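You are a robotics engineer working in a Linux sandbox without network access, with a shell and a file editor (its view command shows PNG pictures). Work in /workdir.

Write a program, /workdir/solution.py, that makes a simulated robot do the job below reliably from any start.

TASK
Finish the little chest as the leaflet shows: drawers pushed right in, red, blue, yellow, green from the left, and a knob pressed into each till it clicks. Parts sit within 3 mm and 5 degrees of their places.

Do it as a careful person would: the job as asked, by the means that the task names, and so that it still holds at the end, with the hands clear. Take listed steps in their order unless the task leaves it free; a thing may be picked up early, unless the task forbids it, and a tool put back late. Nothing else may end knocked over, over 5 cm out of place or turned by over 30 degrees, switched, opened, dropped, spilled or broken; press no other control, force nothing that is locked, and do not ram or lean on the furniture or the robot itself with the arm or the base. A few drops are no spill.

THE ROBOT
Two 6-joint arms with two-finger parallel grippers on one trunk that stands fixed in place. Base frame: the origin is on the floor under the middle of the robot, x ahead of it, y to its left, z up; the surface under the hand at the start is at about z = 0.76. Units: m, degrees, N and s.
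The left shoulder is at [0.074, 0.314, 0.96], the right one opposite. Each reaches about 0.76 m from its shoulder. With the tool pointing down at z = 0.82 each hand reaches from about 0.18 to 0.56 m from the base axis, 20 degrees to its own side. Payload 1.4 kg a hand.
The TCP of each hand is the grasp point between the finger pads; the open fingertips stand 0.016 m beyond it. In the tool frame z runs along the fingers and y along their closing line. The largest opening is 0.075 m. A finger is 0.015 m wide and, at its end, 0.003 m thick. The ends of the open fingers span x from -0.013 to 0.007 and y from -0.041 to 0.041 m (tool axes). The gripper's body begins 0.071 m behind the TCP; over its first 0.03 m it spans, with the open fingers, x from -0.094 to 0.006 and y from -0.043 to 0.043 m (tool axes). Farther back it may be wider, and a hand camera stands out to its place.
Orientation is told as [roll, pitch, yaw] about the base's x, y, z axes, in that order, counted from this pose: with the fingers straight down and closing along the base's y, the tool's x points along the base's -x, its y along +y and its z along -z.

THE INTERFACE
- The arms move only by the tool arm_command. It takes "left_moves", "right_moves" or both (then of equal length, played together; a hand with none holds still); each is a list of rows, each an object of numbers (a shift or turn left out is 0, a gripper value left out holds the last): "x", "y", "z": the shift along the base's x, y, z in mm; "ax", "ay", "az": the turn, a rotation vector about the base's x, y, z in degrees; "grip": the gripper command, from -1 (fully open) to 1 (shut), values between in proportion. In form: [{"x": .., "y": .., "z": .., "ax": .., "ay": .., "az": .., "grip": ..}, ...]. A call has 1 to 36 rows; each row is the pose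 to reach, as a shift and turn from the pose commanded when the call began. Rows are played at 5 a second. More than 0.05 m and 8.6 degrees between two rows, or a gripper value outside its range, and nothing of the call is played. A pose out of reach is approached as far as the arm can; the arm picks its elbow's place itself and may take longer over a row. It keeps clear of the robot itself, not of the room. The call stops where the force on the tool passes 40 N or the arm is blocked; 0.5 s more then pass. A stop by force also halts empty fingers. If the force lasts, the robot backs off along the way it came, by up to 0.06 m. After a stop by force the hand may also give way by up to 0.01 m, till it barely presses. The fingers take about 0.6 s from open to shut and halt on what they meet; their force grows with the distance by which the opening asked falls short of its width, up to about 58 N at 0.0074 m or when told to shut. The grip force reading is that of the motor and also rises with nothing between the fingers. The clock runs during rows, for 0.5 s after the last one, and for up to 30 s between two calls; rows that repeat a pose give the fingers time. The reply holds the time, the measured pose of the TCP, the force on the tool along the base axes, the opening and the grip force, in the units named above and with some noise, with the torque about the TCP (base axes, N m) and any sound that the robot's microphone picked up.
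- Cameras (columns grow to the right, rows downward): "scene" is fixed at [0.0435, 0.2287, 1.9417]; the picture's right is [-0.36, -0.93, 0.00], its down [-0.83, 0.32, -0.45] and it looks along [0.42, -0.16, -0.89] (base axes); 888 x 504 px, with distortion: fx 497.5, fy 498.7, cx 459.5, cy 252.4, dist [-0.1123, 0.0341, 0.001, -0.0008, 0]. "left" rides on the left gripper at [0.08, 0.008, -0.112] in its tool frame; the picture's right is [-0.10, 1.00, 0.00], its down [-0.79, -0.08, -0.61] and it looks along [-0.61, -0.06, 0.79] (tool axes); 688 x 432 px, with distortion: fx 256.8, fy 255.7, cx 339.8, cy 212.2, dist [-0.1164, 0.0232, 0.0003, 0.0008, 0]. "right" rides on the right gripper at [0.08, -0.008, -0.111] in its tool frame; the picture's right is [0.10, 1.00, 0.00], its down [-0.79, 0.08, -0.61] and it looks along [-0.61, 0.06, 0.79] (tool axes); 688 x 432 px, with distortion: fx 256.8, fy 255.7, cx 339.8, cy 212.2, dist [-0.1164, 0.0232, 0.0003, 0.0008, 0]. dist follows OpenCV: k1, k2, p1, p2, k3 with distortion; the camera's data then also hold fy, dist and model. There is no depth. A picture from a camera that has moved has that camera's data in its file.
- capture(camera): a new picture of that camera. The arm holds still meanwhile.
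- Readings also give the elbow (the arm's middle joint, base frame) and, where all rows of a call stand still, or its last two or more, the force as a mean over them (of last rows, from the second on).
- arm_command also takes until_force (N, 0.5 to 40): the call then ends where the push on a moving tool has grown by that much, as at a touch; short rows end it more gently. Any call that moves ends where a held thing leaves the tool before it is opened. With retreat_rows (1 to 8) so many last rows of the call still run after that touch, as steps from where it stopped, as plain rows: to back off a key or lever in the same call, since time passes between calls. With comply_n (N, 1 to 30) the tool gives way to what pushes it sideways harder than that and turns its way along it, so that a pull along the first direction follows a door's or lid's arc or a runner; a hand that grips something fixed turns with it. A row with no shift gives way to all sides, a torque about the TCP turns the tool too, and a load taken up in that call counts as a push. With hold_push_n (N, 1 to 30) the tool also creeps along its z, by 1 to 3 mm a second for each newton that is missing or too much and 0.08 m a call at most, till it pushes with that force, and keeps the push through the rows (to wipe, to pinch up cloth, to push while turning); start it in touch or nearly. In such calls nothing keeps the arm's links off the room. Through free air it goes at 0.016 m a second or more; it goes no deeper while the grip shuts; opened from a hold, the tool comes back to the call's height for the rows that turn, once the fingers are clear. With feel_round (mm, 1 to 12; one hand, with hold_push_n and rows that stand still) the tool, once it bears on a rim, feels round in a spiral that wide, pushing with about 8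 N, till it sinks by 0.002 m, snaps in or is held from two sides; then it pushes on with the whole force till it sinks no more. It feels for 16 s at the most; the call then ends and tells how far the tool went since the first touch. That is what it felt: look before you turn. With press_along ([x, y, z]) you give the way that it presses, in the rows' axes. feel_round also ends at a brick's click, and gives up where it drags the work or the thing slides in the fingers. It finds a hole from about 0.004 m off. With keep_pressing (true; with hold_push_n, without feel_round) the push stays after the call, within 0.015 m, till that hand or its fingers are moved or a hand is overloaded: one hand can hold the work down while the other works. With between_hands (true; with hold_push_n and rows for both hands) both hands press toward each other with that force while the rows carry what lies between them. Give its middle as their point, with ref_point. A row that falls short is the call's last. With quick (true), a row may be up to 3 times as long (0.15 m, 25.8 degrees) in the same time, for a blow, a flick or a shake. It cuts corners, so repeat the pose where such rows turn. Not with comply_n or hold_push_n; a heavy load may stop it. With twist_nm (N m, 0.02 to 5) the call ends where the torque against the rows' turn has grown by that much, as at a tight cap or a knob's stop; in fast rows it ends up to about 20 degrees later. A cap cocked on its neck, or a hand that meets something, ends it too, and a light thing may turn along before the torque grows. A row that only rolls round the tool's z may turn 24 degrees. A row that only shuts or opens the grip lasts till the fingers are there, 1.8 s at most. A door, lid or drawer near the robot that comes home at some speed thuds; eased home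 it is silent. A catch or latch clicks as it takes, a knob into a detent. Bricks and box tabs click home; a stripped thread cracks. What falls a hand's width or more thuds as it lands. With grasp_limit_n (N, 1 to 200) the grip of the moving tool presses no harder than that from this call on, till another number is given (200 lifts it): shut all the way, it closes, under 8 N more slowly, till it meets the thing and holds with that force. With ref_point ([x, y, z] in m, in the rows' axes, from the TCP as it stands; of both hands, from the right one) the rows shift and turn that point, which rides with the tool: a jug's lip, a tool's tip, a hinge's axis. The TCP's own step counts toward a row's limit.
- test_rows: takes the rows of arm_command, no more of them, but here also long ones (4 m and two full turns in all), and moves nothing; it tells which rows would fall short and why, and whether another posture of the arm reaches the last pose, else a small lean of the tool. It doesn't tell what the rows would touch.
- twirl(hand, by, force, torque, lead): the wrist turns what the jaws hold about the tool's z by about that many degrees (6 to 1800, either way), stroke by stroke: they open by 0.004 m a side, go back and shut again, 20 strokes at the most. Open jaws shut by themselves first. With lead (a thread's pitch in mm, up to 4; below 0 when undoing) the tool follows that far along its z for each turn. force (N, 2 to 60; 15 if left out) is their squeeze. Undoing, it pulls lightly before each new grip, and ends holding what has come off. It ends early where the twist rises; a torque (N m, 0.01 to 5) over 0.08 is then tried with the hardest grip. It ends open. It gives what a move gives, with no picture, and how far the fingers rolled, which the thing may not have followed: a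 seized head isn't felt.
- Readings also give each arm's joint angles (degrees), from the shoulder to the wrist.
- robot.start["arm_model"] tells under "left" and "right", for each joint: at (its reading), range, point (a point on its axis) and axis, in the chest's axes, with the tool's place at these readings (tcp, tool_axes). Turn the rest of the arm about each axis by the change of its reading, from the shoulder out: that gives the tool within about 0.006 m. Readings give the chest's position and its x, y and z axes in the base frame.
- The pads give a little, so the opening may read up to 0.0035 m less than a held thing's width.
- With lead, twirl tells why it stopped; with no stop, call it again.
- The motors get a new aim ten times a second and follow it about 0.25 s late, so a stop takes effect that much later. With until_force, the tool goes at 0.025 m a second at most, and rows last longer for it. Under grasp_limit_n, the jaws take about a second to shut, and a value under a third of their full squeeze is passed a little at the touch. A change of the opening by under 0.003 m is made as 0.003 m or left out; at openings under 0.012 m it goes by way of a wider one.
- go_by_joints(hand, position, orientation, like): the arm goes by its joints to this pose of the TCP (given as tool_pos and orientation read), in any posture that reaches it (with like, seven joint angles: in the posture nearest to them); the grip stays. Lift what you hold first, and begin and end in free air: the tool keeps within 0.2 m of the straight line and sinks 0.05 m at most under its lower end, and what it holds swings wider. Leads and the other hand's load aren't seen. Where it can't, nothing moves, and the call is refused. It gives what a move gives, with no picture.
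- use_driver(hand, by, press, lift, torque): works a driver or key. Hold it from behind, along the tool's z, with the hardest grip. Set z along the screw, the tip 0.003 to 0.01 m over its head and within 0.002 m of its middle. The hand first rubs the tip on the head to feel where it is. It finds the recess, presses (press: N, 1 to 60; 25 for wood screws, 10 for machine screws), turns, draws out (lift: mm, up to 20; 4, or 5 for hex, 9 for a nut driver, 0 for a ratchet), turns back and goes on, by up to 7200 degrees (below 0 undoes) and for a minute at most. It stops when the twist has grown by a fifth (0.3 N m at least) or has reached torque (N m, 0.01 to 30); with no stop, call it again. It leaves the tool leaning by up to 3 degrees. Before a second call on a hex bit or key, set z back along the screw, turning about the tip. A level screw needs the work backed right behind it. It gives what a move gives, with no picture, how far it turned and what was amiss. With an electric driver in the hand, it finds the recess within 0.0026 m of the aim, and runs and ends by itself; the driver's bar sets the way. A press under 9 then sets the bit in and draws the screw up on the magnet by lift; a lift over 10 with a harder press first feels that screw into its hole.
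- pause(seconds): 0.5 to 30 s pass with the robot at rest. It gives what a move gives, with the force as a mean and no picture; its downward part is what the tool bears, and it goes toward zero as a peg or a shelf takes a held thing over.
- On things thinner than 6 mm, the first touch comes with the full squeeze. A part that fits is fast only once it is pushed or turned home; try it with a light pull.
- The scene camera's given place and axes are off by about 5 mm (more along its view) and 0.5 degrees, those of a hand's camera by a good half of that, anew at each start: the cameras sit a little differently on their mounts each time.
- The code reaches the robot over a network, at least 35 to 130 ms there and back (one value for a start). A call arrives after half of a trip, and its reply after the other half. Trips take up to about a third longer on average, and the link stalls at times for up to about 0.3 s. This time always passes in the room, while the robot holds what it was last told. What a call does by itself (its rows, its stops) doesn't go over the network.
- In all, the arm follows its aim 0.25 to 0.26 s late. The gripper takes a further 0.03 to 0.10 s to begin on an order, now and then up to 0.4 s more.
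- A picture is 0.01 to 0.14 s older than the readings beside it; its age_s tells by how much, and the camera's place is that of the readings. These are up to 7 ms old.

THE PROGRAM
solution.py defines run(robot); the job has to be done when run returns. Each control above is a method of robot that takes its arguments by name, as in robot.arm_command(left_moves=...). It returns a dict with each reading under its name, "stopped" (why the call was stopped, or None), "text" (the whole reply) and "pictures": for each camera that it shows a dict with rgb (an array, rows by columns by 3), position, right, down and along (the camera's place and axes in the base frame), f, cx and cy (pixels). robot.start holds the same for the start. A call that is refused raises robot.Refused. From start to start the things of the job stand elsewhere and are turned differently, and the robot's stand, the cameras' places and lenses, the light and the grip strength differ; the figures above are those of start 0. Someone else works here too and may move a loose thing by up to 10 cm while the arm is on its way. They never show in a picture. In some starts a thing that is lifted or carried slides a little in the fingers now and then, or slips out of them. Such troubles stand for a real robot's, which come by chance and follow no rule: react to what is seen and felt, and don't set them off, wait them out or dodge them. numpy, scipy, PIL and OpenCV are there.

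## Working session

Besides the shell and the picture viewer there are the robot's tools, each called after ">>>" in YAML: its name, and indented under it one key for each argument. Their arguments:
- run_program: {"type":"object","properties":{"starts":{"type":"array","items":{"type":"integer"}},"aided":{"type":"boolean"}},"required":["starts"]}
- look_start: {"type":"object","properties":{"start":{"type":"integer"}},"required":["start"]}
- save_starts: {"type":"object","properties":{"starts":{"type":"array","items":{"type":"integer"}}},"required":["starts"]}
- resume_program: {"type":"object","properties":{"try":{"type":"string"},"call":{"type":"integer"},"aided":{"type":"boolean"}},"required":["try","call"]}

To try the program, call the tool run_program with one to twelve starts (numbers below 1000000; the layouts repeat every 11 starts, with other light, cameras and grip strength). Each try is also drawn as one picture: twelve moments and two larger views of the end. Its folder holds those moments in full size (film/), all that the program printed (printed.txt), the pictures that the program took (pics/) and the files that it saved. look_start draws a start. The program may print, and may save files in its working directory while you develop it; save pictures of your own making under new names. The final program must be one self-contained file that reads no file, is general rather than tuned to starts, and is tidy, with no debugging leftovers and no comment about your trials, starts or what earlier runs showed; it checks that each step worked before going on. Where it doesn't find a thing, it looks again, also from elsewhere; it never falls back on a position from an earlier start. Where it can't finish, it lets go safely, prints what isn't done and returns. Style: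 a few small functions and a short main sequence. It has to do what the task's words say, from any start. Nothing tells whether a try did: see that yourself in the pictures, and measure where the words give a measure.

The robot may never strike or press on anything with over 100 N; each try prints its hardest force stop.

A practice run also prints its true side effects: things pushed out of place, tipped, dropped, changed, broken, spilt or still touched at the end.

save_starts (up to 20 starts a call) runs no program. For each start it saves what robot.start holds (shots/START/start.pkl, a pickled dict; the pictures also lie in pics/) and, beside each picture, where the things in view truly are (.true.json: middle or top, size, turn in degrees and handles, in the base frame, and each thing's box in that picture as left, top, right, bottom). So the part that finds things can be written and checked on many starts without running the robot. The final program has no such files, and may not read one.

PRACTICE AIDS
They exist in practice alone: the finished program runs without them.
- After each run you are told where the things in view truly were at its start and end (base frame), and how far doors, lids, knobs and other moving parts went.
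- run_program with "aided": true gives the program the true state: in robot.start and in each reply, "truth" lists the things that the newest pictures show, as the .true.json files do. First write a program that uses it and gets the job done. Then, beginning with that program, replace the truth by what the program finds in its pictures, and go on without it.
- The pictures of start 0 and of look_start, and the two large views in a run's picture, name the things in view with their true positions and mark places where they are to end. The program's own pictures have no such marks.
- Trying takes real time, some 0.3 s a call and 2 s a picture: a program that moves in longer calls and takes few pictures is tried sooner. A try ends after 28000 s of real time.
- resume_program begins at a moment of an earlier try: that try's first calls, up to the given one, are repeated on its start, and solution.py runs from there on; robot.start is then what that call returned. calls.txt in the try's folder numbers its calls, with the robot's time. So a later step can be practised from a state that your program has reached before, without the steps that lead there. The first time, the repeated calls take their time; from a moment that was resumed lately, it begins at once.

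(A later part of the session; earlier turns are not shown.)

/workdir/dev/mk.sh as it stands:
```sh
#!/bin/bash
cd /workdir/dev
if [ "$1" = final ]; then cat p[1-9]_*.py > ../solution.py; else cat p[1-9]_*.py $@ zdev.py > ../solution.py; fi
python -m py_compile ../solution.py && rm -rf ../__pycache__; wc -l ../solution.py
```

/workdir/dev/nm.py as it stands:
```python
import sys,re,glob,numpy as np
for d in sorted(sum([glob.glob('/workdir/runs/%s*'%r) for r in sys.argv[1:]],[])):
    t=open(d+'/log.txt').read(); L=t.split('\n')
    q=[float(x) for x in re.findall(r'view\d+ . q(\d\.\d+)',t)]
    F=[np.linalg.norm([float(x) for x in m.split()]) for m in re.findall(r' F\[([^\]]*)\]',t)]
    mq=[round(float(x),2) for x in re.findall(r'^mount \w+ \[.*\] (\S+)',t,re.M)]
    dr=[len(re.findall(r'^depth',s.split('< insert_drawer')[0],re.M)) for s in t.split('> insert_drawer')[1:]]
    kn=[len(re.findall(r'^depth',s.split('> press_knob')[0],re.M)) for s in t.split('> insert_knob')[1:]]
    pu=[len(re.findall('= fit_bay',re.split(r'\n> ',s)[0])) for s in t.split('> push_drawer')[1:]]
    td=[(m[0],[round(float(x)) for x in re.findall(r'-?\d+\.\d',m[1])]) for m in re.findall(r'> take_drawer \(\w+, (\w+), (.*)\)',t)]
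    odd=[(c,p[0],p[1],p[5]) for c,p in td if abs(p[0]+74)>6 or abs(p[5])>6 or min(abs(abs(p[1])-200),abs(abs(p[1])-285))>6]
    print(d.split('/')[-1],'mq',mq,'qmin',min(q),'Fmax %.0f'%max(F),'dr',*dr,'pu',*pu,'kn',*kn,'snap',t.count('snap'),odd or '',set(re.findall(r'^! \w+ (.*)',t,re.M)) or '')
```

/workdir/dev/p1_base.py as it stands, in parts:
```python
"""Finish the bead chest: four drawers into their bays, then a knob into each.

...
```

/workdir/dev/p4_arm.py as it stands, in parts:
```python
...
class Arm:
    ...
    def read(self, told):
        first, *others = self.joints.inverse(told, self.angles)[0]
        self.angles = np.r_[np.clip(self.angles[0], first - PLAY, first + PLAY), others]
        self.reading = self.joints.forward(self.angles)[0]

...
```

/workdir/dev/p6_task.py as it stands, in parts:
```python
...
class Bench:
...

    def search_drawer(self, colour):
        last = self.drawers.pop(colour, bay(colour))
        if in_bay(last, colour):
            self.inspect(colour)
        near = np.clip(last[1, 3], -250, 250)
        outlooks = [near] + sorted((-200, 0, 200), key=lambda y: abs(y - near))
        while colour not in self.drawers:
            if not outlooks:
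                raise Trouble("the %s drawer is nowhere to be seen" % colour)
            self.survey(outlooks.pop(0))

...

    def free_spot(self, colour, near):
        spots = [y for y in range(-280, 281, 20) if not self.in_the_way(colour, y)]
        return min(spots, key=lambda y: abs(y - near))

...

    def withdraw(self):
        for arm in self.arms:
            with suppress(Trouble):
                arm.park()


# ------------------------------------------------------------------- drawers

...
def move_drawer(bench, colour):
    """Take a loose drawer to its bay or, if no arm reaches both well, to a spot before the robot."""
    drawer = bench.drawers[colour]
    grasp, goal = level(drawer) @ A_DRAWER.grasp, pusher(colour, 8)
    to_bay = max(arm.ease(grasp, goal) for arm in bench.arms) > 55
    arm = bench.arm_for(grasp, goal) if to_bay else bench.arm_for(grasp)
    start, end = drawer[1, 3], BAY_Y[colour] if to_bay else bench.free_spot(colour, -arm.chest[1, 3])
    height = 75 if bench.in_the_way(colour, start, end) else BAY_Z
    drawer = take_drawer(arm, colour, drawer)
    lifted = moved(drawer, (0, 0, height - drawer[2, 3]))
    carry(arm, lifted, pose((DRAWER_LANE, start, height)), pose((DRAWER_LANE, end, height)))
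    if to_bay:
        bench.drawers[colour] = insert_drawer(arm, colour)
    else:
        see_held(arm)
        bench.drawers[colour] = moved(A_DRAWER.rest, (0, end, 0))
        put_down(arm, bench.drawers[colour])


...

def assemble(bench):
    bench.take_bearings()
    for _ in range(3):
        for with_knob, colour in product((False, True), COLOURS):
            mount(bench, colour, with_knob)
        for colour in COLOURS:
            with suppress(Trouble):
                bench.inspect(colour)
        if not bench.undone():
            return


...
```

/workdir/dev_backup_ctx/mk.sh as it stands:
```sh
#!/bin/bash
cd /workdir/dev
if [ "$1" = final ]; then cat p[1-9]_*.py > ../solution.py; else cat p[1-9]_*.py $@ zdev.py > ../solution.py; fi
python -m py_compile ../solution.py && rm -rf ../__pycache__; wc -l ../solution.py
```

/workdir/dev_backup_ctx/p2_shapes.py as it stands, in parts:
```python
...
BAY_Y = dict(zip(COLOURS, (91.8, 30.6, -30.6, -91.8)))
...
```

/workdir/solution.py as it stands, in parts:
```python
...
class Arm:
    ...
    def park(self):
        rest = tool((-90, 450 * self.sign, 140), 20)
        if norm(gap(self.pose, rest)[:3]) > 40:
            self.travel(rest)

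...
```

```bash
cd /workdir/dev; python - <<'EOF'
def sub(f, a, b):
    s = open(f).read()
    assert s.count(a) == 1, (f, a, s.count(a))
    open(f, 'w').write(s.replace(a, b))
sub('p6_task.py', '''    start, end = drawer[1, 3], BAY_Y[colour] if to_bay else bench.free_spot(colour, -arm.chest[1, 3])
''', '''    before_robot = (arm.pose - arm.reading)[1, 3]
    start, end = drawer[1, 3], BAY_Y[colour] if to_bay else bench.free_spot(colour, before_robot)
''')
EOF
./mk.sh; (while true; do free -m | sed -n 2p; sleep 60; done > /tmp/mem.txt 2>&1 &) ; sleep 1
```

```text
1243 ../solution.py
```

>>> run_program:
  starts: [211,212,213,214,215,216,217,218,219,220,221]

```text
start 211: the program ran to its end; ended at 412 s after 214 calls; force stops 0; side effects: none; picture: runs/032_start211/film.png
truly, at the start (base frame, m): red drawer middle [0.418, -0.12, 0.821], turned -90.0 degrees; blue drawer middle [0.418, -0.205, 0.821], turned -90.0 degrees; yellow drawer middle [0.418, 0.28, 0.821], turned -90.0 degrees; green drawer middle [0.418, 0.365, 0.821], turned -90.0 degrees; drawer knob middle [0.518, 0.355, 0.832], turned -90.0 degrees; drawer knob middle [0.518, 0.29, 0.832], turned -90.0 degrees; drawer knob middle [0.518, -0.13, 0.832], turned -90.0 degrees; drawer knob middle [0.518, -0.195, 0.832], turned -90.0 degrees; chest work board middle [0.455, 0.08, 0.805], turned -90.0 degrees; small chest middle [0.495, 0.08, 0.834], turned -90.0 degrees; drying box knob middle [0.644, -0.304, 0.84], turned to -35.0 degrees (shut -35.0, open 35.0); drying box plug middle [0.57, -0.498, 0.92], turned -180.0 degrees; mixing cup middle [0.582, 0.458, 0.795], turned -90.0 degrees; drying box cord middle [0.622, -0.44, 0.791]; drying box door middle [0.651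, -0.126, 0.887], turned to 0.0 degrees (shut 0.0, open 110.0); paint cup middle [0.57, 0.55, 0.79], turned -90.0 degrees
truly, at the end (base frame, m): red drawer middle [0.493, 0.171, 0.839], turned -90.0 degrees; blue drawer middle [0.493, 0.11, 0.839], turned -90.0 degrees; yellow drawer middle [0.493, 0.049, 0.839], turned -90.0 degrees; green drawer middle [0.493, -0.012, 0.839], turned -90.0 degrees; drawer knob middle [0.453, 0.11, 0.839], turned -90.0 degrees; drawer knob middle [0.453, 0.171, 0.839], turned -90.0 degrees; drawer knob middle [0.453, -0.012, 0.839], turned -90.0 degrees; drawer knob middle [0.453, 0.049, 0.839], turned -90.0 degrees; drying box plug middle [0.57, -0.498, 0.92], turned -180.0 degrees; paint cup middle [0.57, 0.55, 0.79], turned -90.0 degrees; mixing cup middle [0.582, 0.458, 0.795], turned -90.0 degrees; glue bowl middle [0.57, 0.665, 0.78], turned -90.0 degrees; drying box knob middle [0.644, -0.304, 0.84], turned to -35.0 degrees (shut -35.0, open 35.0); drying box cord middle [0.622, -0.44, 0.791]; bead jar lid middle [0.72, 0.56, 0.847], turned -90.0 degrees; drying box door middle [0.651, -0.126, 0.887], turned to 0.0 degrees (shut 0.0, open 110.0)
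truly, parts that move: drying box knob turns from -35 (shut) to 35 (open) degrees: -35 at the start, -35 to -35 on the way, -35 at the end; drying box door turns from 0 (shut) to 110 (open) degrees: 0 at the start, 0 to 0 on the way, 0 at the end
The chest is finished.

start 212: the program ran to its end; ended at 429 s after 221 calls; force stops 0; side effects: none; picture: runs/032_start212/film.png
truly, at the start (base frame, m): red drawer middle [0.418, -0.27, 0.821], turned -90.0 degrees; blue drawer middle [0.418, -0.355, 0.821], turned -90.0 degrees; yellow drawer middle [0.418, 0.13, 0.821], turned -90.0 degrees; green drawer middle [0.418, 0.215, 0.821], turned -90.0 degrees; drawer knob middle [0.518, 0.205, 0.832], turned -90.0 degrees; drawer knob middle [0.518, 0.14, 0.832], turned -90.0 degrees; drawer knob middle [0.518, -0.28, 0.832], turned -90.0 degrees; drawer knob middle [0.518, -0.345, 0.832], turned -90.0 degrees; mixing cup middle [0.582, 0.308, 0.795], turned -90.0 degrees; paint cup middle [0.57, 0.4, 0.79], turned -90.0 degrees; drying box plug middle [0.57, -0.648, 0.92], turned -180.0 degrees; glue bowl middle [0.57, 0.515, 0.78], turned -90.0 degrees; bead bowl middle [0.7, 0.29, 0.783], turned -90.0 degrees; drying box cord middle [0.622, -0.59, 0.791]; bead jar lid middle [0.72, 0.41, 0.847], turned -90.0 degrees; bead jar middle [0.72, 0.41, 0.805], turned -90.0 degrees
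truly, at the end (base frame, m): red drawer middle [0.493, 0.021, 0.839], turned -90.0 degrees; blue drawer middle [0.493, -0.04, 0.839], turned -90.0 degrees; yellow drawer middle [0.493, -0.1, 0.839], turned -90.0 degrees; green drawer middle [0.493, -0.162, 0.839], turned -90.0 degrees; drawer knob middle [0.453, -0.04, 0.839], turned -90.0 degrees; drawer knob middle [0.453, 0.021, 0.839], turned -90.0 degrees; drawer knob middle [0.453, -0.162, 0.839], turned -90.0 degrees; drawer knob middle [0.453, -0.1, 0.839], turned -90.0 degrees; drying box plug middle [0.57, -0.648, 0.92], turned -180.0 degrees; paint cup middle [0.57, 0.4, 0.79], turned -90.0 degrees; mixing cup middle [0.582, 0.308, 0.795], turned -90.0 degrees; glue bowl middle [0.57, 0.515, 0.78], turned -90.0 degrees; drying box knob middle [0.644, -0.454, 0.84], turned to -35.0 degrees (shut -35.0, open 35.0); drying box cord middle [0.622, -0.59, 0.791]; bead jar lid middle [0.72, 0.41, 0.847], turned -90.0 degrees; drying box door middle [0.651, -0.276, 0.887], turned to 0.0 degrees (shut 0.0, open 110.0)
truly, parts that move: drying box knob turns from -35 (shut) to 35 (open) degrees: -35 at the start, -35 to -35 on the way, -35 at the end; drying box door turns from 0 (shut) to 110 (open) degrees: 0 at the start, 0 to 0 on the way, 0 at the end
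The chest is finished.

start 213: the program ran to its end; ended at 434 s after 241 calls; force stops 0; side effects: none; picture: runs/032_start213/film.png
truly, at the start (base frame, m): red drawer middle [0.418, -0.32, 0.821], turned -90.0 degrees; blue drawer middle [0.418, -0.405, 0.821], turned -90.0 degrees; yellow drawer middle [0.418, 0.08, 0.821], turned -90.0 degrees; green drawer middle [0.418, 0.165, 0.821], turned -90.0 degrees; drawer knob middle [0.518, 0.155, 0.832], turned -90.0 degrees; drawer knob middle [0.518, 0.09, 0.832], turned -90.0 degrees; drawer knob middle [0.518, -0.33, 0.832], turned -90.0 degrees; paint cup middle [0.57, 0.35, 0.79], turned -90.0 degrees; chest work board middle [0.455, -0.12, 0.805], turned -90.0 degrees; small chest middle [0.495, -0.12, 0.834], turned -90.0 degrees; mixing cup middle [0.582, 0.258, 0.795], turned -90.0 degrees; drying box door middle [0.651, -0.326, 0.887], turned to 0.0 degrees (shut 0.0, open 110.0); glue bowl middle [0.57, 0.465, 0.78], turned -90.0 degrees; drying box knob middle [0.644, -0.504, 0.84], turned to -35.0 degrees (shut -35.0, open 35.0); bead bowl middle [0.7, 0.24, 0.783], turned -90.0 degrees; bead jar lid middle [0.72, 0.36, 0.847], turned -90.0 degrees
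truly, at the end (base frame, m): red drawer middle [0.493, -0.028, 0.839], turned -90.0 degrees; blue drawer middle [0.493, -0.089, 0.839], turned -90.0 degrees; yellow drawer middle [0.493, -0.15, 0.839], turned -90.0 degrees; green drawer middle [0.493, -0.212, 0.839], turned -90.0 degrees; drawer knob middle [0.453, -0.089, 0.839], turned -90.0 degrees; drawer knob middle [0.453, -0.028, 0.839], turned -90.0 degrees; drawer knob middle [0.453, -0.212, 0.839], turned -90.0 degrees; drawer knob middle [0.453, -0.15, 0.839], turned -90.0 degrees; drying box plug middle [0.57, -0.698, 0.92], turned -180.0 degrees; paint cup middle [0.57, 0.35, 0.79], turned -90.0 degrees; mixing cup middle [0.582, 0.258, 0.795], turned -90.0 degrees; glue bowl middle [0.57, 0.465, 0.78], turned -90.0 degrees; drying box knob middle [0.644, -0.504, 0.84], turned to -35.0 degrees (shut -35.0, open 35.0); drying box cord middle [0.622, -0.64, 0.791]; 34 mm flat brush middle [0.328, 0.652, 0.774], turned -155.0 degrees; bead jar lid middle [0.72, 0.36, 0.847], turned -90.0 degrees
truly, parts that move: drying box door turns from 0 (shut) to 110 (open) degrees: 0 at the start, 0 to 0 on the way, 0 at the end; drying box knob turns from -35 (shut) to 35 (open) degrees: -35 at the start, -35 to -35 on the way, -35 at the end
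The chest is finished.

start 214: the program ran to its end; ended at 415 s after 235 calls; force stops 0; side effects: none; picture: runs/032_start214/film.png
truly, at the start (base frame, m): red drawer middle [0.468, -0.32, 0.821], turned -90.0 degrees; blue drawer middle [0.468, -0.405, 0.821], turned -90.0 degrees; yellow drawer middle [0.468, 0.08, 0.821], turned -90.0 degrees; green drawer middle [0.468, 0.165, 0.821], turned -90.0 degrees; drawer knob middle [0.568, 0.155, 0.832], turned -90.0 degrees; drawer knob middle [0.568, 0.09, 0.832], turned -90.0 degrees; drawer knob middle [0.568, -0.33, 0.832], turned -90.0 degrees; drawer knob middle [0.568, -0.395, 0.832], turned -90.0 degrees; paint cup middle [0.62, 0.35, 0.79], turned -90.0 degrees; mixing cup middle [0.632, 0.258, 0.795], turned -90.0 degrees; glue bowl middle [0.62, 0.465, 0.78], turned -90.0 degrees; drying box plug middle [0.62, -0.698, 0.92], turned -180.0 degrees; 34 mm flat brush middle [0.378, 0.652, 0.774], turned -155.0 degrees; bead bowl middle [0.75, 0.24, 0.783], turned -90.0 degrees; bead jar lid middle [0.77, 0.36, 0.847], turned -90.0 degrees; bead jar middle [0.77, 0.36, 0.805], turned -90.0 degrees
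truly, at the end (base frame, m): red drawer middle [0.543, -0.028, 0.839], turned -90.0 degrees; blue drawer middle [0.543, -0.09, 0.839], turned -90.0 degrees; yellow drawer middle [0.543, -0.15, 0.839], turned -90.0 degrees; green drawer middle [0.543, -0.211, 0.839], turned -90.0 degrees; drawer knob middle [0.503, -0.09, 0.839], turned -90.0 degrees; drawer knob middle [0.503, -0.028, 0.839], turned -90.0 degrees; drawer knob middle [0.503, -0.211, 0.839], turned -90.0 degrees; drawer knob middle [0.503, -0.15, 0.839], turned -90.0 degrees; drying box plug middle [0.62, -0.698, 0.92], turned -180.0 degrees; paint cup middle [0.62, 0.35, 0.79], turned -90.0 degrees; mixing cup middle [0.632, 0.258, 0.795], turned -90.0 degrees; drying box knob middle [0.694, -0.504, 0.84], turned to -35.0 degrees (shut -35.0, open 35.0); drying box cord middle [0.672, -0.64, 0.791]; glue bowl middle [0.62, 0.465, 0.78], turned -90.0 degrees; bead jar lid middle [0.77, 0.36, 0.847], turned -90.0 degrees; drying box door middle [0.701, -0.326, 0.887], turned to 0.0 degrees (shut 0.0, open 110.0)
truly, parts that move: drying box knob turns from -35 (shut) to 35 (open) degrees: -35 at the start, -35 to -35 on the way, -35 at the end; drying box door turns from 0 (shut) to 110 (open) degrees: 0 at the start, 0 to 0 on the way, 0 at the end
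The chest is finished.

start 215: the program ran to its end; ended at 450 s after 223 calls; force stops 0; side effects: none; picture: runs/032_start215/film.png
truly, at the start (base frame, m): red drawer middle [0.468, -0.22, 0.821], turned -90.0 degrees; blue drawer middle [0.468, -0.305, 0.821], turned -90.0 degrees; yellow drawer middle [0.468, 0.18, 0.821], turned -90.0 degrees; green drawer middle [0.468, 0.265, 0.821], turned -90.0 degrees; drawer knob middle [0.568, 0.255, 0.832], turned -90.0 degrees; drawer knob middle [0.568, 0.19, 0.832], turned -90.0 degrees; drawer knob middle [0.568, -0.23, 0.832], turned -90.0 degrees; drawer knob middle [0.568, -0.295, 0.832], turned -90.0 degrees; mixing cup middle [0.632, 0.358, 0.795], turned -90.0 degrees; paint cup middle [0.62, 0.45, 0.79], turned -90.0 degrees; drying box door middle [0.701, -0.226, 0.887], turned to 0.0 degrees (shut 0.0, open 110.0); chest work board middle [0.505, -0.02, 0.805], turned -90.0 degrees; drying box knob middle [0.694, -0.404, 0.84], turned to -35.0 degrees (shut -35.0, open 35.0); small chest middle [0.545, -0.02, 0.834], turned -90.0 degrees; glue bowl middle [0.62, 0.565, 0.78], turned -90.0 degrees; drying box plug middle [0.62, -0.598, 0.92], turned -180.0 degrees
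truly, at the end (base frame, m): red drawer middle [0.543, 0.072, 0.839], turned -90.0 degrees; blue drawer middle [0.543, 0.011, 0.839], turned -90.0 degrees; yellow drawer middle [0.543, -0.05, 0.839], turned -90.0 degrees; green drawer middle [0.543, -0.112, 0.839], turned -90.0 degrees; drawer knob middle [0.503, 0.011, 0.839], turned -90.0 degrees; drawer knob middle [0.503, 0.072, 0.839], turned -90.0 degrees; drawer knob middle [0.503, -0.112, 0.839], turned -90.0 degrees; drawer knob middle [0.503, -0.05, 0.839], turned -90.0 degrees; drying box plug middle [0.62, -0.598, 0.92], turned -180.0 degrees; paint cup middle [0.62, 0.45, 0.79], turned -90.0 degrees; mixing cup middle [0.632, 0.358, 0.795], turned -90.0 degrees; glue bowl middle [0.62, 0.565, 0.78], turned -90.0 degrees; drying box knob middle [0.694, -0.404, 0.84], turned to -35.0 degrees (shut -35.0, open 35.0); drying box cord middle [0.672, -0.54, 0.791]; bead jar lid middle [0.77, 0.46, 0.847], turned -90.0 degrees; 34 mm flat brush middle [0.378, 0.752, 0.774], turned -155.0 degrees
truly, parts that move: drying box door turns from 0 (shut) to 110 (open) degrees: 0 at the start, 0 to 0 on the way, 0 at the end; drying box knob turns from -35 (shut) to 35 (open) degrees: -35 at the start, -35 to -35 on the way, -35 at the end
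Trouble: the blue drawer is not where it was
The chest is finished.

start 216: the program ran to its end; ended at 427 s after 206 calls; force stops 0; side effects: none; picture: runs/032_start216/film.png
truly, at the start (base frame, m): red drawer middle [0.418, -0.22, 0.821], turned -90.0 degrees; blue drawer middle [0.418, -0.305, 0.821], turned -90.0 degrees; yellow drawer middle [0.418, 0.18, 0.821], turned -90.0 degrees; green drawer middle [0.418, 0.265, 0.821], turned -90.0 degrees; drawer knob middle [0.518, 0.255, 0.832], turned -90.0 degrees; drawer knob middle [0.518, 0.19, 0.832], turned -90.0 degrees; drawer knob middle [0.518, -0.23, 0.832], turned -90.0 degrees; drawer knob middle [0.518, -0.295, 0.832], turned -90.0 degrees; mixing cup middle [0.582, 0.358, 0.795], turned -90.0 degrees; paint cup middle [0.57, 0.45, 0.79], turned -90.0 degrees; drying box door middle [0.651, -0.226, 0.887], turned to 0.0 degrees (shut 0.0, open 110.0); drying box knob middle [0.644, -0.404, 0.84], turned to -35.0 degrees (shut -35.0, open 35.0); chest work board middle [0.455, -0.02, 0.805], turned -90.0 degrees; small chest middle [0.495, -0.02, 0.834], turned -90.0 degrees; bead bowl middle [0.7, 0.34, 0.783], turned -90.0 degrees; glue bowl middle [0.57, 0.565, 0.78], turned -90.0 degrees
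truly, at the end (base frame, m): red drawer middle [0.493, 0.072, 0.839], turned -90.0 degrees; blue drawer middle [0.493, 0.01, 0.839], turned -90.0 degrees; yellow drawer middle [0.493, -0.05, 0.839], turned -90.0 degrees; green drawer middle [0.493, -0.111, 0.839], turned -90.0 degrees; drawer knob middle [0.453, 0.01, 0.839], turned -90.0 degrees; drawer knob middle [0.453, 0.072, 0.839], turned -90.0 degrees; drawer knob middle [0.453, -0.111, 0.839], turned -90.0 degrees; drawer knob middle [0.453, -0.05, 0.839], turned -90.0 degrees; drying box plug middle [0.57, -0.598, 0.92], turned -180.0 degrees; paint cup middle [0.57, 0.45, 0.79], turned -90.0 degrees; mixing cup middle [0.582, 0.358, 0.795], turned -90.0 degrees; glue bowl middle [0.57, 0.565, 0.78], turned -90.0 degrees; drying box knob middle [0.644, -0.404, 0.84], turned to -35.0 degrees (shut -35.0, open 35.0); drying box cord middle [0.622, -0.54, 0.791]; bead jar lid middle [0.72, 0.46, 0.847], turned -90.0 degrees; 34 mm flat brush middle [0.328, 0.752, 0.774], turned -155.0 degrees
truly, parts that move: drying box door turns from 0 (shut) to 110 (open) degrees: 0 at the start, 0 to 0 on the way, 0 at the end; drying box knob turns from -35 (shut) to 35 (open) degrees: -35 at the start, -35 to -35 on the way, -35 at the end
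Trouble: the green drawer is not where it was
The chest is finished.

start 217: the program ran to its end; ended at 440 s after 234 calls; force stops 0; side effects: none; picture: runs/032_start217/film.png
truly, at the start (base frame, m): red drawer middle [0.418, -0.17, 0.821], turned -90.0 degrees; blue drawer middle [0.418, -0.255, 0.821], turned -90.0 degrees; yellow drawer middle [0.418, 0.23, 0.821], turned -90.0 degrees; green drawer middle [0.418, 0.315, 0.821], turned -90.0 degrees; drawer knob middle [0.518, 0.305, 0.832], turned -90.0 degrees; drawer knob middle [0.518, 0.24, 0.832], turned -90.0 degrees; drawer knob middle [0.518, -0.18, 0.832], turned -90.0 degrees; drawer knob middle [0.518, -0.245, 0.832], turned -90.0 degrees; mixing cup middle [0.582, 0.408, 0.795], turned -90.0 degrees; drying box knob middle [0.644, -0.354, 0.84], turned to -35.0 degrees (shut -35.0, open 35.0); paint cup middle [0.57, 0.5, 0.79], turned -90.0 degrees; drying box door middle [0.651, -0.176, 0.887], turned to 0.0 degrees (shut 0.0, open 110.0); chest work board middle [0.455, 0.03, 0.805], turned -90.0 degrees; small chest middle [0.495, 0.03, 0.834], turned -90.0 degrees; drying box plug middle [0.57, -0.548, 0.92], turned -180.0 degrees; drying box cord middle [0.622, -0.49, 0.791]
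truly, at the end (base frame, m): red drawer middle [0.493, 0.122, 0.839], turned -90.0 degrees; blue drawer middle [0.493, 0.06, 0.839], turned -90.0 degrees; yellow drawer middle [0.493, -0.001, 0.839], turned -90.0 degrees; green drawer middle [0.493, -0.063, 0.839], turned -90.0 degrees; drawer knob middle [0.453, 0.06, 0.839], turned -90.0 degrees; drawer knob middle [0.453, 0.122, 0.839], turned -90.0 degrees; drawer knob middle [0.453, -0.063, 0.839], turned -90.0 degrees; drawer knob middle [0.453, -0.001, 0.839], turned -90.0 degrees; drying box plug middle [0.57, -0.548, 0.92], turned -180.0 degrees; paint cup middle [0.57, 0.5, 0.79], turned -90.0 degrees; mixing cup middle [0.582, 0.408, 0.795], turned -90.0 degrees; glue bowl middle [0.57, 0.615, 0.78], turned -90.0 degrees; drying box cord middle [0.622, -0.49, 0.791]; drying box knob middle [0.644, -0.354, 0.84], turned to -35.0 degrees (shut -35.0, open 35.0); bead jar lid middle [0.72, 0.51, 0.847], turned -90.0 degrees; 34 mm flat brush middle [0.328, 0.802, 0.774], turned -155.0 degrees
truly, parts that move: drying box knob turns from -35 (shut) to 35 (open) degrees: -35 at the start, -35 to -35 on the way, -35 at the end; drying box door turns from 0 (shut) to 110 (open) degrees: 0 at the start, 0 to 0 on the way, 0 at the end
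The chest is finished.

start 218: the program ran to its end; ended at 469 s after 251 calls; force stops 0; side effects: none; picture: runs/032_start218/film.png
truly, at the start (base frame, m): red drawer middle [0.418, -0.22, 0.821], turned -90.0 degrees; blue drawer middle [0.418, -0.305, 0.821], turned -90.0 degrees; yellow drawer middle [0.418, 0.18, 0.821], turned -90.0 degrees; green drawer middle [0.418, 0.265, 0.821], turned -90.0 degrees; drawer knob middle [0.518, 0.255, 0.832], turned -90.0 degrees; drawer knob middle [0.518, 0.19, 0.832], turned -90.0 degrees; drawer knob middle [0.518, -0.23, 0.832], turned -90.0 degrees; drawer knob middle [0.518, -0.295, 0.832], turned -90.0 degrees; mixing cup middle [0.582, 0.358, 0.795], turned -90.0 degrees; paint cup middle [0.57, 0.45, 0.79], turned -90.0 degrees; drying box door middle [0.651, -0.226, 0.887], turned to 0.0 degrees (shut 0.0, open 110.0); drying box knob middle [0.644, -0.404, 0.84], turned to -35.0 degrees (shut -35.0, open 35.0); chest work board middle [0.455, -0.02, 0.805], turned -90.0 degrees; small chest middle [0.495, -0.02, 0.834], turned -90.0 degrees; bead bowl middle [0.7, 0.34, 0.783], turned -90.0 degrees; glue bowl middle [0.57, 0.565, 0.78], turned -90.0 degrees
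truly, at the end (base frame, m): red drawer middle [0.493, 0.072, 0.839], turned -90.0 degrees; blue drawer middle [0.493, 0.011, 0.839], turned -90.0 degrees; yellow drawer middle [0.493, -0.05, 0.839], turned -90.0 degrees; green drawer middle [0.493, -0.112, 0.839], turned -90.0 degrees; drawer knob middle [0.453, 0.011, 0.839], turned -90.0 degrees; drawer knob middle [0.453, 0.072, 0.839], turned -90.0 degrees; drawer knob middle [0.453, -0.112, 0.839], turned -90.0 degrees; drawer knob middle [0.453, -0.05, 0.839], turned -90.0 degrees; drying box plug middle [0.57, -0.598, 0.92], turned -180.0 degrees; paint cup middle [0.57, 0.45, 0.79], turned -90.0 degrees; mixing cup middle [0.582, 0.358, 0.795], turned -90.0 degrees; glue bowl middle [0.57, 0.565, 0.78], turned -90.0 degrees; drying box cord middle [0.622, -0.54, 0.791]; drying box knob middle [0.644, -0.404, 0.84], turned to -35.0 degrees (shut -35.0, open 35.0); 34 mm flat brush middle [0.328, 0.752, 0.774], turned -155.0 degrees; bead jar lid middle [0.72, 0.46, 0.847], turned -90.0 degrees
truly, parts that move: drying box door turns from 0 (shut) to 110 (open) degrees: 0 at the start, 0 to 0 on the way, 0 at the end; drying box knob turns from -35 (shut) to 35 (open) degrees: -35 at the start, -35 to -35 on the way, -35 at the end
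The chest is finished.

start 219: the program ran to its end; ended at 443 s after 222 calls; force stops 0; side effects: none; picture: runs/032_start219/film.png
truly, at the start (base frame, m): red drawer middle [0.418, -0.22, 0.821], turned -90.0 degrees; blue drawer middle [0.418, -0.305, 0.821], turned -90.0 degrees; yellow drawer middle [0.418, 0.18, 0.821], turned -90.0 degrees; green drawer middle [0.418, 0.265, 0.821], turned -90.0 degrees; drawer knob middle [0.518, 0.255, 0.832], turned -90.0 degrees; drawer knob middle [0.518, 0.19, 0.832], turned -90.0 degrees; drawer knob middle [0.518, -0.23, 0.832], turned -90.0 degrees; drawer knob middle [0.518, -0.295, 0.832], turned -90.0 degrees; mixing cup middle [0.582, 0.358, 0.795], turned -90.0 degrees; paint cup middle [0.57, 0.45, 0.79], turned -90.0 degrees; drying box door middle [0.651, -0.226, 0.887], turned to 0.0 degrees (shut 0.0, open 110.0); drying box knob middle [0.644, -0.404, 0.84], turned to -35.0 degrees (shut -35.0, open 35.0); chest work board middle [0.455, -0.02, 0.805], turned -90.0 degrees; small chest middle [0.495, -0.02, 0.834], turned -90.0 degrees; bead bowl middle [0.7, 0.34, 0.783], turned -90.0 degrees; glue bowl middle [0.57, 0.565, 0.78], turned -90.0 degrees
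truly, at the end (base frame, m): red drawer middle [0.493, 0.072, 0.839], turned -90.0 degrees; blue drawer middle [0.493, 0.011, 0.839], turned -90.0 degrees; yellow drawer middle [0.493, -0.05, 0.839], turned -90.0 degrees; green drawer middle [0.493, -0.112, 0.839], turned -90.0 degrees; drawer knob middle [0.453, 0.011, 0.839], turned -90.0 degrees; drawer knob middle [0.453, 0.072, 0.839], turned -90.0 degrees; drawer knob middle [0.453, -0.112, 0.839], turned -90.0 degrees; drawer knob middle [0.453, -0.05, 0.839], turned -90.0 degrees; drying box plug middle [0.57, -0.598, 0.92], turned -180.0 degrees; paint cup middle [0.57, 0.45, 0.79], turned -90.0 degrees; mixing cup middle [0.582, 0.358, 0.795], turned -90.0 degrees; glue bowl middle [0.57, 0.565, 0.78], turned -90.0 degrees; drying box knob middle [0.644, -0.404, 0.84], turned to -35.0 degrees (shut -35.0, open 35.0); drying box cord middle [0.622, -0.54, 0.791]; bead jar lid middle [0.72, 0.46, 0.847], turned -90.0 degrees; drying box door middle [0.651, -0.226, 0.887], turned to 0.0 degrees (shut 0.0, open 110.0)
truly, parts that move: drying box door turns from 0 (shut) to 110 (open) degrees: 0 at the start, 0 to 0 on the way, 0 at the end; drying box knob turns from -35 (shut) to 35 (open) degrees: -35 at the start, -35 to -35 on the way, -35 at the end
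The chest is finished.

start 220: the program ran to its end; ended at 435 s after 231 calls; force stops 0; side effects: none; picture: runs/032_start220/film.png
truly, at the start (base frame, m): red drawer middle [0.418, -0.12, 0.821], turned -90.0 degrees; blue drawer middle [0.418, -0.205, 0.821], turned -90.0 degrees; yellow drawer middle [0.418, 0.28, 0.821], turned -90.0 degrees; green drawer middle [0.418, 0.365, 0.821], turned -90.0 degrees; drawer knob middle [0.518, 0.355, 0.832], turned -90.0 degrees; drawer knob middle [0.518, 0.29, 0.832], turned -90.0 degrees; drawer knob middle [0.518, -0.13, 0.832], turned -90.0 degrees; drawer knob middle [0.518, -0.195, 0.832], turned -90.0 degrees; drying box knob middle [0.644, -0.304, 0.84], turned to -35.0 degrees (shut -35.0, open 35.0); drying box plug middle [0.57, -0.498, 0.92], turned -180.0 degrees; drying box cord middle [0.622, -0.44, 0.791]; paint cup middle [0.57, 0.55, 0.79], turned -90.0 degrees; drying box door middle [0.651, -0.126, 0.887], turned to 0.0 degrees (shut 0.0, open 110.0); 34 mm flat brush middle [0.328, 0.852, 0.774], turned -155.0 degrees; glue bowl middle [0.57, 0.665, 0.78], turned -90.0 degrees; mixing cup middle [0.582, 0.458, 0.795], turned -90.0 degrees
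truly, at the end (base frame, m): red drawer middle [0.493, 0.172, 0.839], turned -90.0 degrees; blue drawer middle [0.493, 0.111, 0.839], turned -90.0 degrees; yellow drawer middle [0.493, 0.05, 0.839], turned -90.0 degrees; green drawer middle [0.493, -0.011, 0.839], turned -90.0 degrees; drawer knob middle [0.453, 0.111, 0.839], turned -90.0 degrees; drawer knob middle [0.453, 0.172, 0.839], turned -90.0 degrees; drawer knob middle [0.453, -0.011, 0.839], turned -90.0 degrees; drawer knob middle [0.453, 0.05, 0.839], turned -90.0 degrees; drying box plug middle [0.57, -0.498, 0.92], turned -180.0 degrees; paint cup middle [0.57, 0.55, 0.79], turned -90.0 degrees; mixing cup middle [0.582, 0.458, 0.795], turned -90.0 degrees; glue bowl middle [0.57, 0.665, 0.78], turned -90.0 degrees; drying box knob middle [0.644, -0.304, 0.84], turned to -35.0 degrees (shut -35.0, open 35.0); drying box cord middle [0.622, -0.44, 0.791]; bead jar lid middle [0.72, 0.56, 0.847], turned -90.0 degrees; 34 mm flat brush middle [0.328, 0.852, 0.774], turned -155.0 degrees
truly, parts that move: drying box knob turns from -35 (shut) to 35 (open) degrees: -35 at the start, -35 to -35 on the way, -35 at the end; drying box door turns from 0 (shut) to 110 (open) degrees: 0 at the start, 0 to 0 on the way, 0 at the end
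The chest is finished.

start 221: the program ran to its end; ended at 421 s after 212 calls; force stops 0; side effects: none; picture: runs/032_start221/film.png
truly, at the start (base frame, m): red drawer middle [0.468, -0.22, 0.821], turned -90.0 degrees; blue drawer middle [0.468, -0.305, 0.821], turned -90.0 degrees; yellow drawer middle [0.468, 0.18, 0.821], turned -90.0 degrees; green drawer middle [0.468, 0.265, 0.821], turned -90.0 degrees; drawer knob middle [0.568, 0.255, 0.832], turned -90.0 degrees; drawer knob middle [0.568, 0.19, 0.832], turned -90.0 degrees; drawer knob middle [0.568, -0.23, 0.832], turned -90.0 degrees; drawer knob middle [0.568, -0.295, 0.832], turned -90.0 degrees; mixing cup middle [0.632, 0.358, 0.795], turned -90.0 degrees; paint cup middle [0.62, 0.45, 0.79], turned -90.0 degrees; drying box door middle [0.701, -0.226, 0.887], turned to 0.0 degrees (shut 0.0, open 110.0); drying box knob middle [0.694, -0.404, 0.84], turned to -35.0 degrees (shut -35.0, open 35.0); chest work board middle [0.505, -0.02, 0.805], turned -90.0 degrees; small chest middle [0.545, -0.02, 0.834], turned -90.0 degrees; drying box plug middle [0.62, -0.598, 0.92], turned -180.0 degrees; glue bowl middle [0.62, 0.565, 0.78], turned -90.0 degrees
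truly, at the end (base frame, m): red drawer middle [0.543, 0.071, 0.839], turned -90.0 degrees; blue drawer middle [0.543, 0.01, 0.839], turned -90.0 degrees; yellow drawer middle [0.543, -0.051, 0.839], turned -90.0 degrees; green drawer middle [0.543, -0.112, 0.839], turned -90.0 degrees; drawer knob middle [0.503, 0.01, 0.839], turned -90.0 degrees; drawer knob middle [0.503, 0.071, 0.839], turned -90.0 degrees; drawer knob middle [0.503, -0.112, 0.839], turned -90.0 degrees; drawer knob middle [0.503, -0.051, 0.839], turned -90.0 degrees; drying box plug middle [0.62, -0.598, 0.92], turned -180.0 degrees; paint cup middle [0.62, 0.45, 0.79], turned -90.0 degrees; mixing cup middle [0.632, 0.358, 0.795], turned -90.0 degrees; drying box knob middle [0.694, -0.404, 0.84], turned to -35.0 degrees (shut -35.0, open 35.0); drying box cord middle [0.672, -0.54, 0.791]; glue bowl middle [0.62, 0.565, 0.78], turned -90.0 degrees; drying box door middle [0.701, -0.226, 0.887], turned to 0.0 degrees (shut 0.0, open 110.0); bead jar lid middle [0.77, 0.46, 0.847], turned -90.0 degrees
truly, parts that move: drying box door turns from 0 (shut) to 110 (open) degrees: 0 at the start, 0 to 0 on the way, 0 at the end; drying box knob turns from -35 (shut) to 35 (open) degrees: -35 at the start, -35 to -35 on the way, -35 at the end
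The chest is finished.
```

```bash
cd /workdir/dev; python nm.py 032; sort -k3,3n /tmp/mem.txt | tail -1
```

```text
032_start211 mq [0.71, 0.88] qmin 0.69 Fmax 15 dr 1 1 1 1 pu 1 1 1 1 kn 1 1 1 1 snap 4  
032_start212 mq [0.86, 0.77] qmin 0.63 Fmax 15 dr 1 1 1 1 pu 1 1 1 1 kn 1 1 1 1 snap 4  
032_start213 mq [0.89, 0.8] qmin 0.71 Fmax 18 dr 1 1 1 1 pu 1 1 1 1 kn 1 1 1 1 snap 4 [('green', -76, 100, 0)] 
032_start214 mq [0.84, 0.84] qmin 0.6 Fmax 16 dr 1 1 1 1 pu 1 1 1 1 kn 1 1 1 1 snap 4 [('green', -76, 120, 0)] 
032_start215 mq [0.88, 0.71] qmin 0.68 Fmax 14 dr 1 1 1 1 pu 1 1 1 1 kn 2 1 1 1 snap 4 [('blue', -32, -260, 1)] {'the blue drawer is not where it was'}
032_start216 mq [0.87, 0.87] qmin 0.71 Fmax 16 dr 1 1 1 1 pu 1 1 1 1 kn 1 1 1 1 snap 4 [('green', -52, 266, -2)] {'the green drawer is not where it was'}
032_start217 mq [0.88, 0.93] qmin 0.66 Fmax 17 dr 1 1 1 1 pu 1 1 1 1 kn 2 1 1 1 snap 4  
032_start218 mq [0.86, 0.85] qmin 0.65 Fmax 16 dr 1 1 1 1 pu 1 1 1 1 kn 1 3 2 1 snap 4  
032_start219 mq [0.91, 0.89] qmin 0.69 Fmax 14 dr 1 1 1 1 pu 1 1 1 1 kn 1 1 1 1 snap 4  
032_start220 mq [0.84, 0.87] qmin 0.67 Fmax 16 dr 1 1 2 1 pu 1 1 1 1 kn 1 1 1 1 snap 4  
032_start221 mq [0.91, 0.92] qmin 0.65 Fmax 16 dr 1 1 1 1 pu 1 1 1 1 kn 1 1 1 1 snap 4  
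Mem:            3984        2716         523          13         993        1268
```

```bash
cd /workdir/dev; pkill -f "free -m" ; pkill -f "sleep 60"; python - <<'EOF'
def sub(f, a, b):
    s = open(f).read()
    assert s.count(a) == 1, (f, a, s.count(a))
    open(f, 'w').write(s.replace(a, b))
sub('p6_task.py', '''    def withdraw(self):
        for arm in self.arms:
            with suppress(Trouble):
                arm.park()
''', '''    def withdraw(self):
        """Take the hands away from the chest; one that has not seen it stays where it is."""
        for arm in self.arms:
            with suppress(Trouble):
                if arm.angles_seen is not None:
                    arm.park()
''')
sub('p1_base.py', "Finish the bead chest:", "Finish the little chest:")
sub('p6_task.py', '''def assemble(bench):
''', '''def assemble(bench):
    """First all drawers, then all knobs; what a last look shows to be amiss is done again."""
''')
sub('p6_task.py', '''    def search_drawer(self, colour):
''', '''    def search_drawer(self, colour):
        """Look for a drawer where it was last seen, then along the whole board."""
''')
sub('p6_task.py', '''    def free_spot(self, colour, near):
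''', '''    def free_spot(self, colour, near):
        """The nearest y at which a drawer can be put down before the chest."""
''')
EOF
./mk.sh final; python -m pyflakes ../solution.py 2>&1 | head; python - <<'EOF'
import ast,re
s=open('/workdir/solution.py').read(); t=ast.parse(s)
names=set()
for n in ast.walk(t):
    if isinstance(n,(ast.FunctionDef,ast.ClassDef)): names.add(n.name)
    if isinstance(n,ast.alias): names.add(n.asname or n.name)
for n in t.body:
    if isinstance(n,ast.Assign):
        for x in ast.walk(n.targets[0]):
            if isinstance(x,ast.Name): names.add(x.id)
print('used once:',[n for n in names if len(re.findall(r'\b%s\b'%re.escape(n),s))<2])
print('longest functions:',sorted([(n.end_lineno-n.lineno+1,n.name) for n in ast.walk(t) if isinstance(n,ast.FunctionDef)])[-6:])
EOF
awk 'length > 110' ../solution.py; grep -n "print\|open(" ../solution.py; sed -n '/^class Bench/,/def is_home/p' ../solution.py
```

```text
1136 ../solution.py
python3.13: No module named pyflakes
used once: ['run']
longest functions: [(19, 'fit'), (19, 'follow'), (19, 'pick_up_knob'), (20, 'nearest_edges'), (21, 'mount'), (22, 'search')]
1108:            print("Trouble:", error)
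1134:        print("Trouble:", error)
1136:    print("Not done: " + ", ".join(bench.undone()) if bench.undone() else "The chest is finished.")
class Bench:
    """The two arms, where the drawers were last seen, which had knobs, and which knobs are pressed home."""

    def __init__(self, robot):
        self.robot, self.drawers, self.knobs, self.pressed = robot, {}, set(), set()
        self.arms = [Arm(robot, side) for side in ("left", "right")]

    def take_bearings(self):
        """Find the chest from afar, then let each hand have a look at it and at the drawers."""
        for arm in self.arms:
            arm.go(moved(arm.pose, (0, 0, 45)))
        for camera in ("scene", "right", "left"):
            chest = find_chest(self.robot.capture(camera=camera)["pictures"][camera])
            if chest is not None:
                for arm in self.arms:
                    arm.chest, arm.offset, arm.angles_seen = chest, np.zeros(6), None
                with suppress(Trouble):
                    for arm in self.arms:
                        self.survey(170 * arm.sign, arm)
                    return
        raise Trouble("the chest is nowhere to be seen")

    def arm_for(self, *targets):
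        """The arm that reaches some poses best; the other one makes room."""
        other, arm = sorted(self.arms, key=lambda arm: arm.ease(*targets))
        if not arm.ease(*targets):
            raise Trouble("neither arm reaches")
        other.park()
        return arm

    def survey(self, y, arm=None):
        """Look at the board from above its front edge, and note the drawers that are not in yet."""
        above = tool((-110, y, 110), 35)
        view = (arm or self.arm_for(above)).look_from(above)
        for colour in COLOURS:
            found = None if self.is_home(colour) else find_drawer(view, colour)
            if found is not None and abs(found[1, 3] - y) < 220:
                self.drawers[colour] = found

    def inspect(self, colour, arm=None):
        """Look closely at a bay, and note its drawer and knob."""
        self.drawers.pop(colour, None)
        self.knobs.discard(colour)
        view = (arm or self.arm_for(outlook(colour))).look_from(outlook(colour))
        quality, found = fit_bay(view, colour)
        if quality > 0.35 and in_bay(found, colour):
            self.drawers[colour] = found
            if fit_head(view, found @ pose((-16, 0, 0)), (2, 1, 1))[0] > 0.45:
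                self.knobs.add(colour)

    def search_drawer(self, colour):
        """Look for a drawer where it was last seen, then along the whole board."""
        last = self.drawers.pop(colour, bay(colour))
        if in_bay(last, colour):
            self.inspect(colour)
        near = np.clip(last[1, 3], -250, 250)
        outlooks = [near] + sorted((-200, 0, 200), key=lambda y: abs(y - near))
        while colour not in self.drawers:
            if not outlooks:
                raise Trouble("the %s drawer is nowhere to be seen" % colour)
            self.survey(outlooks.pop(0))

    def is_home(self, colour):
```

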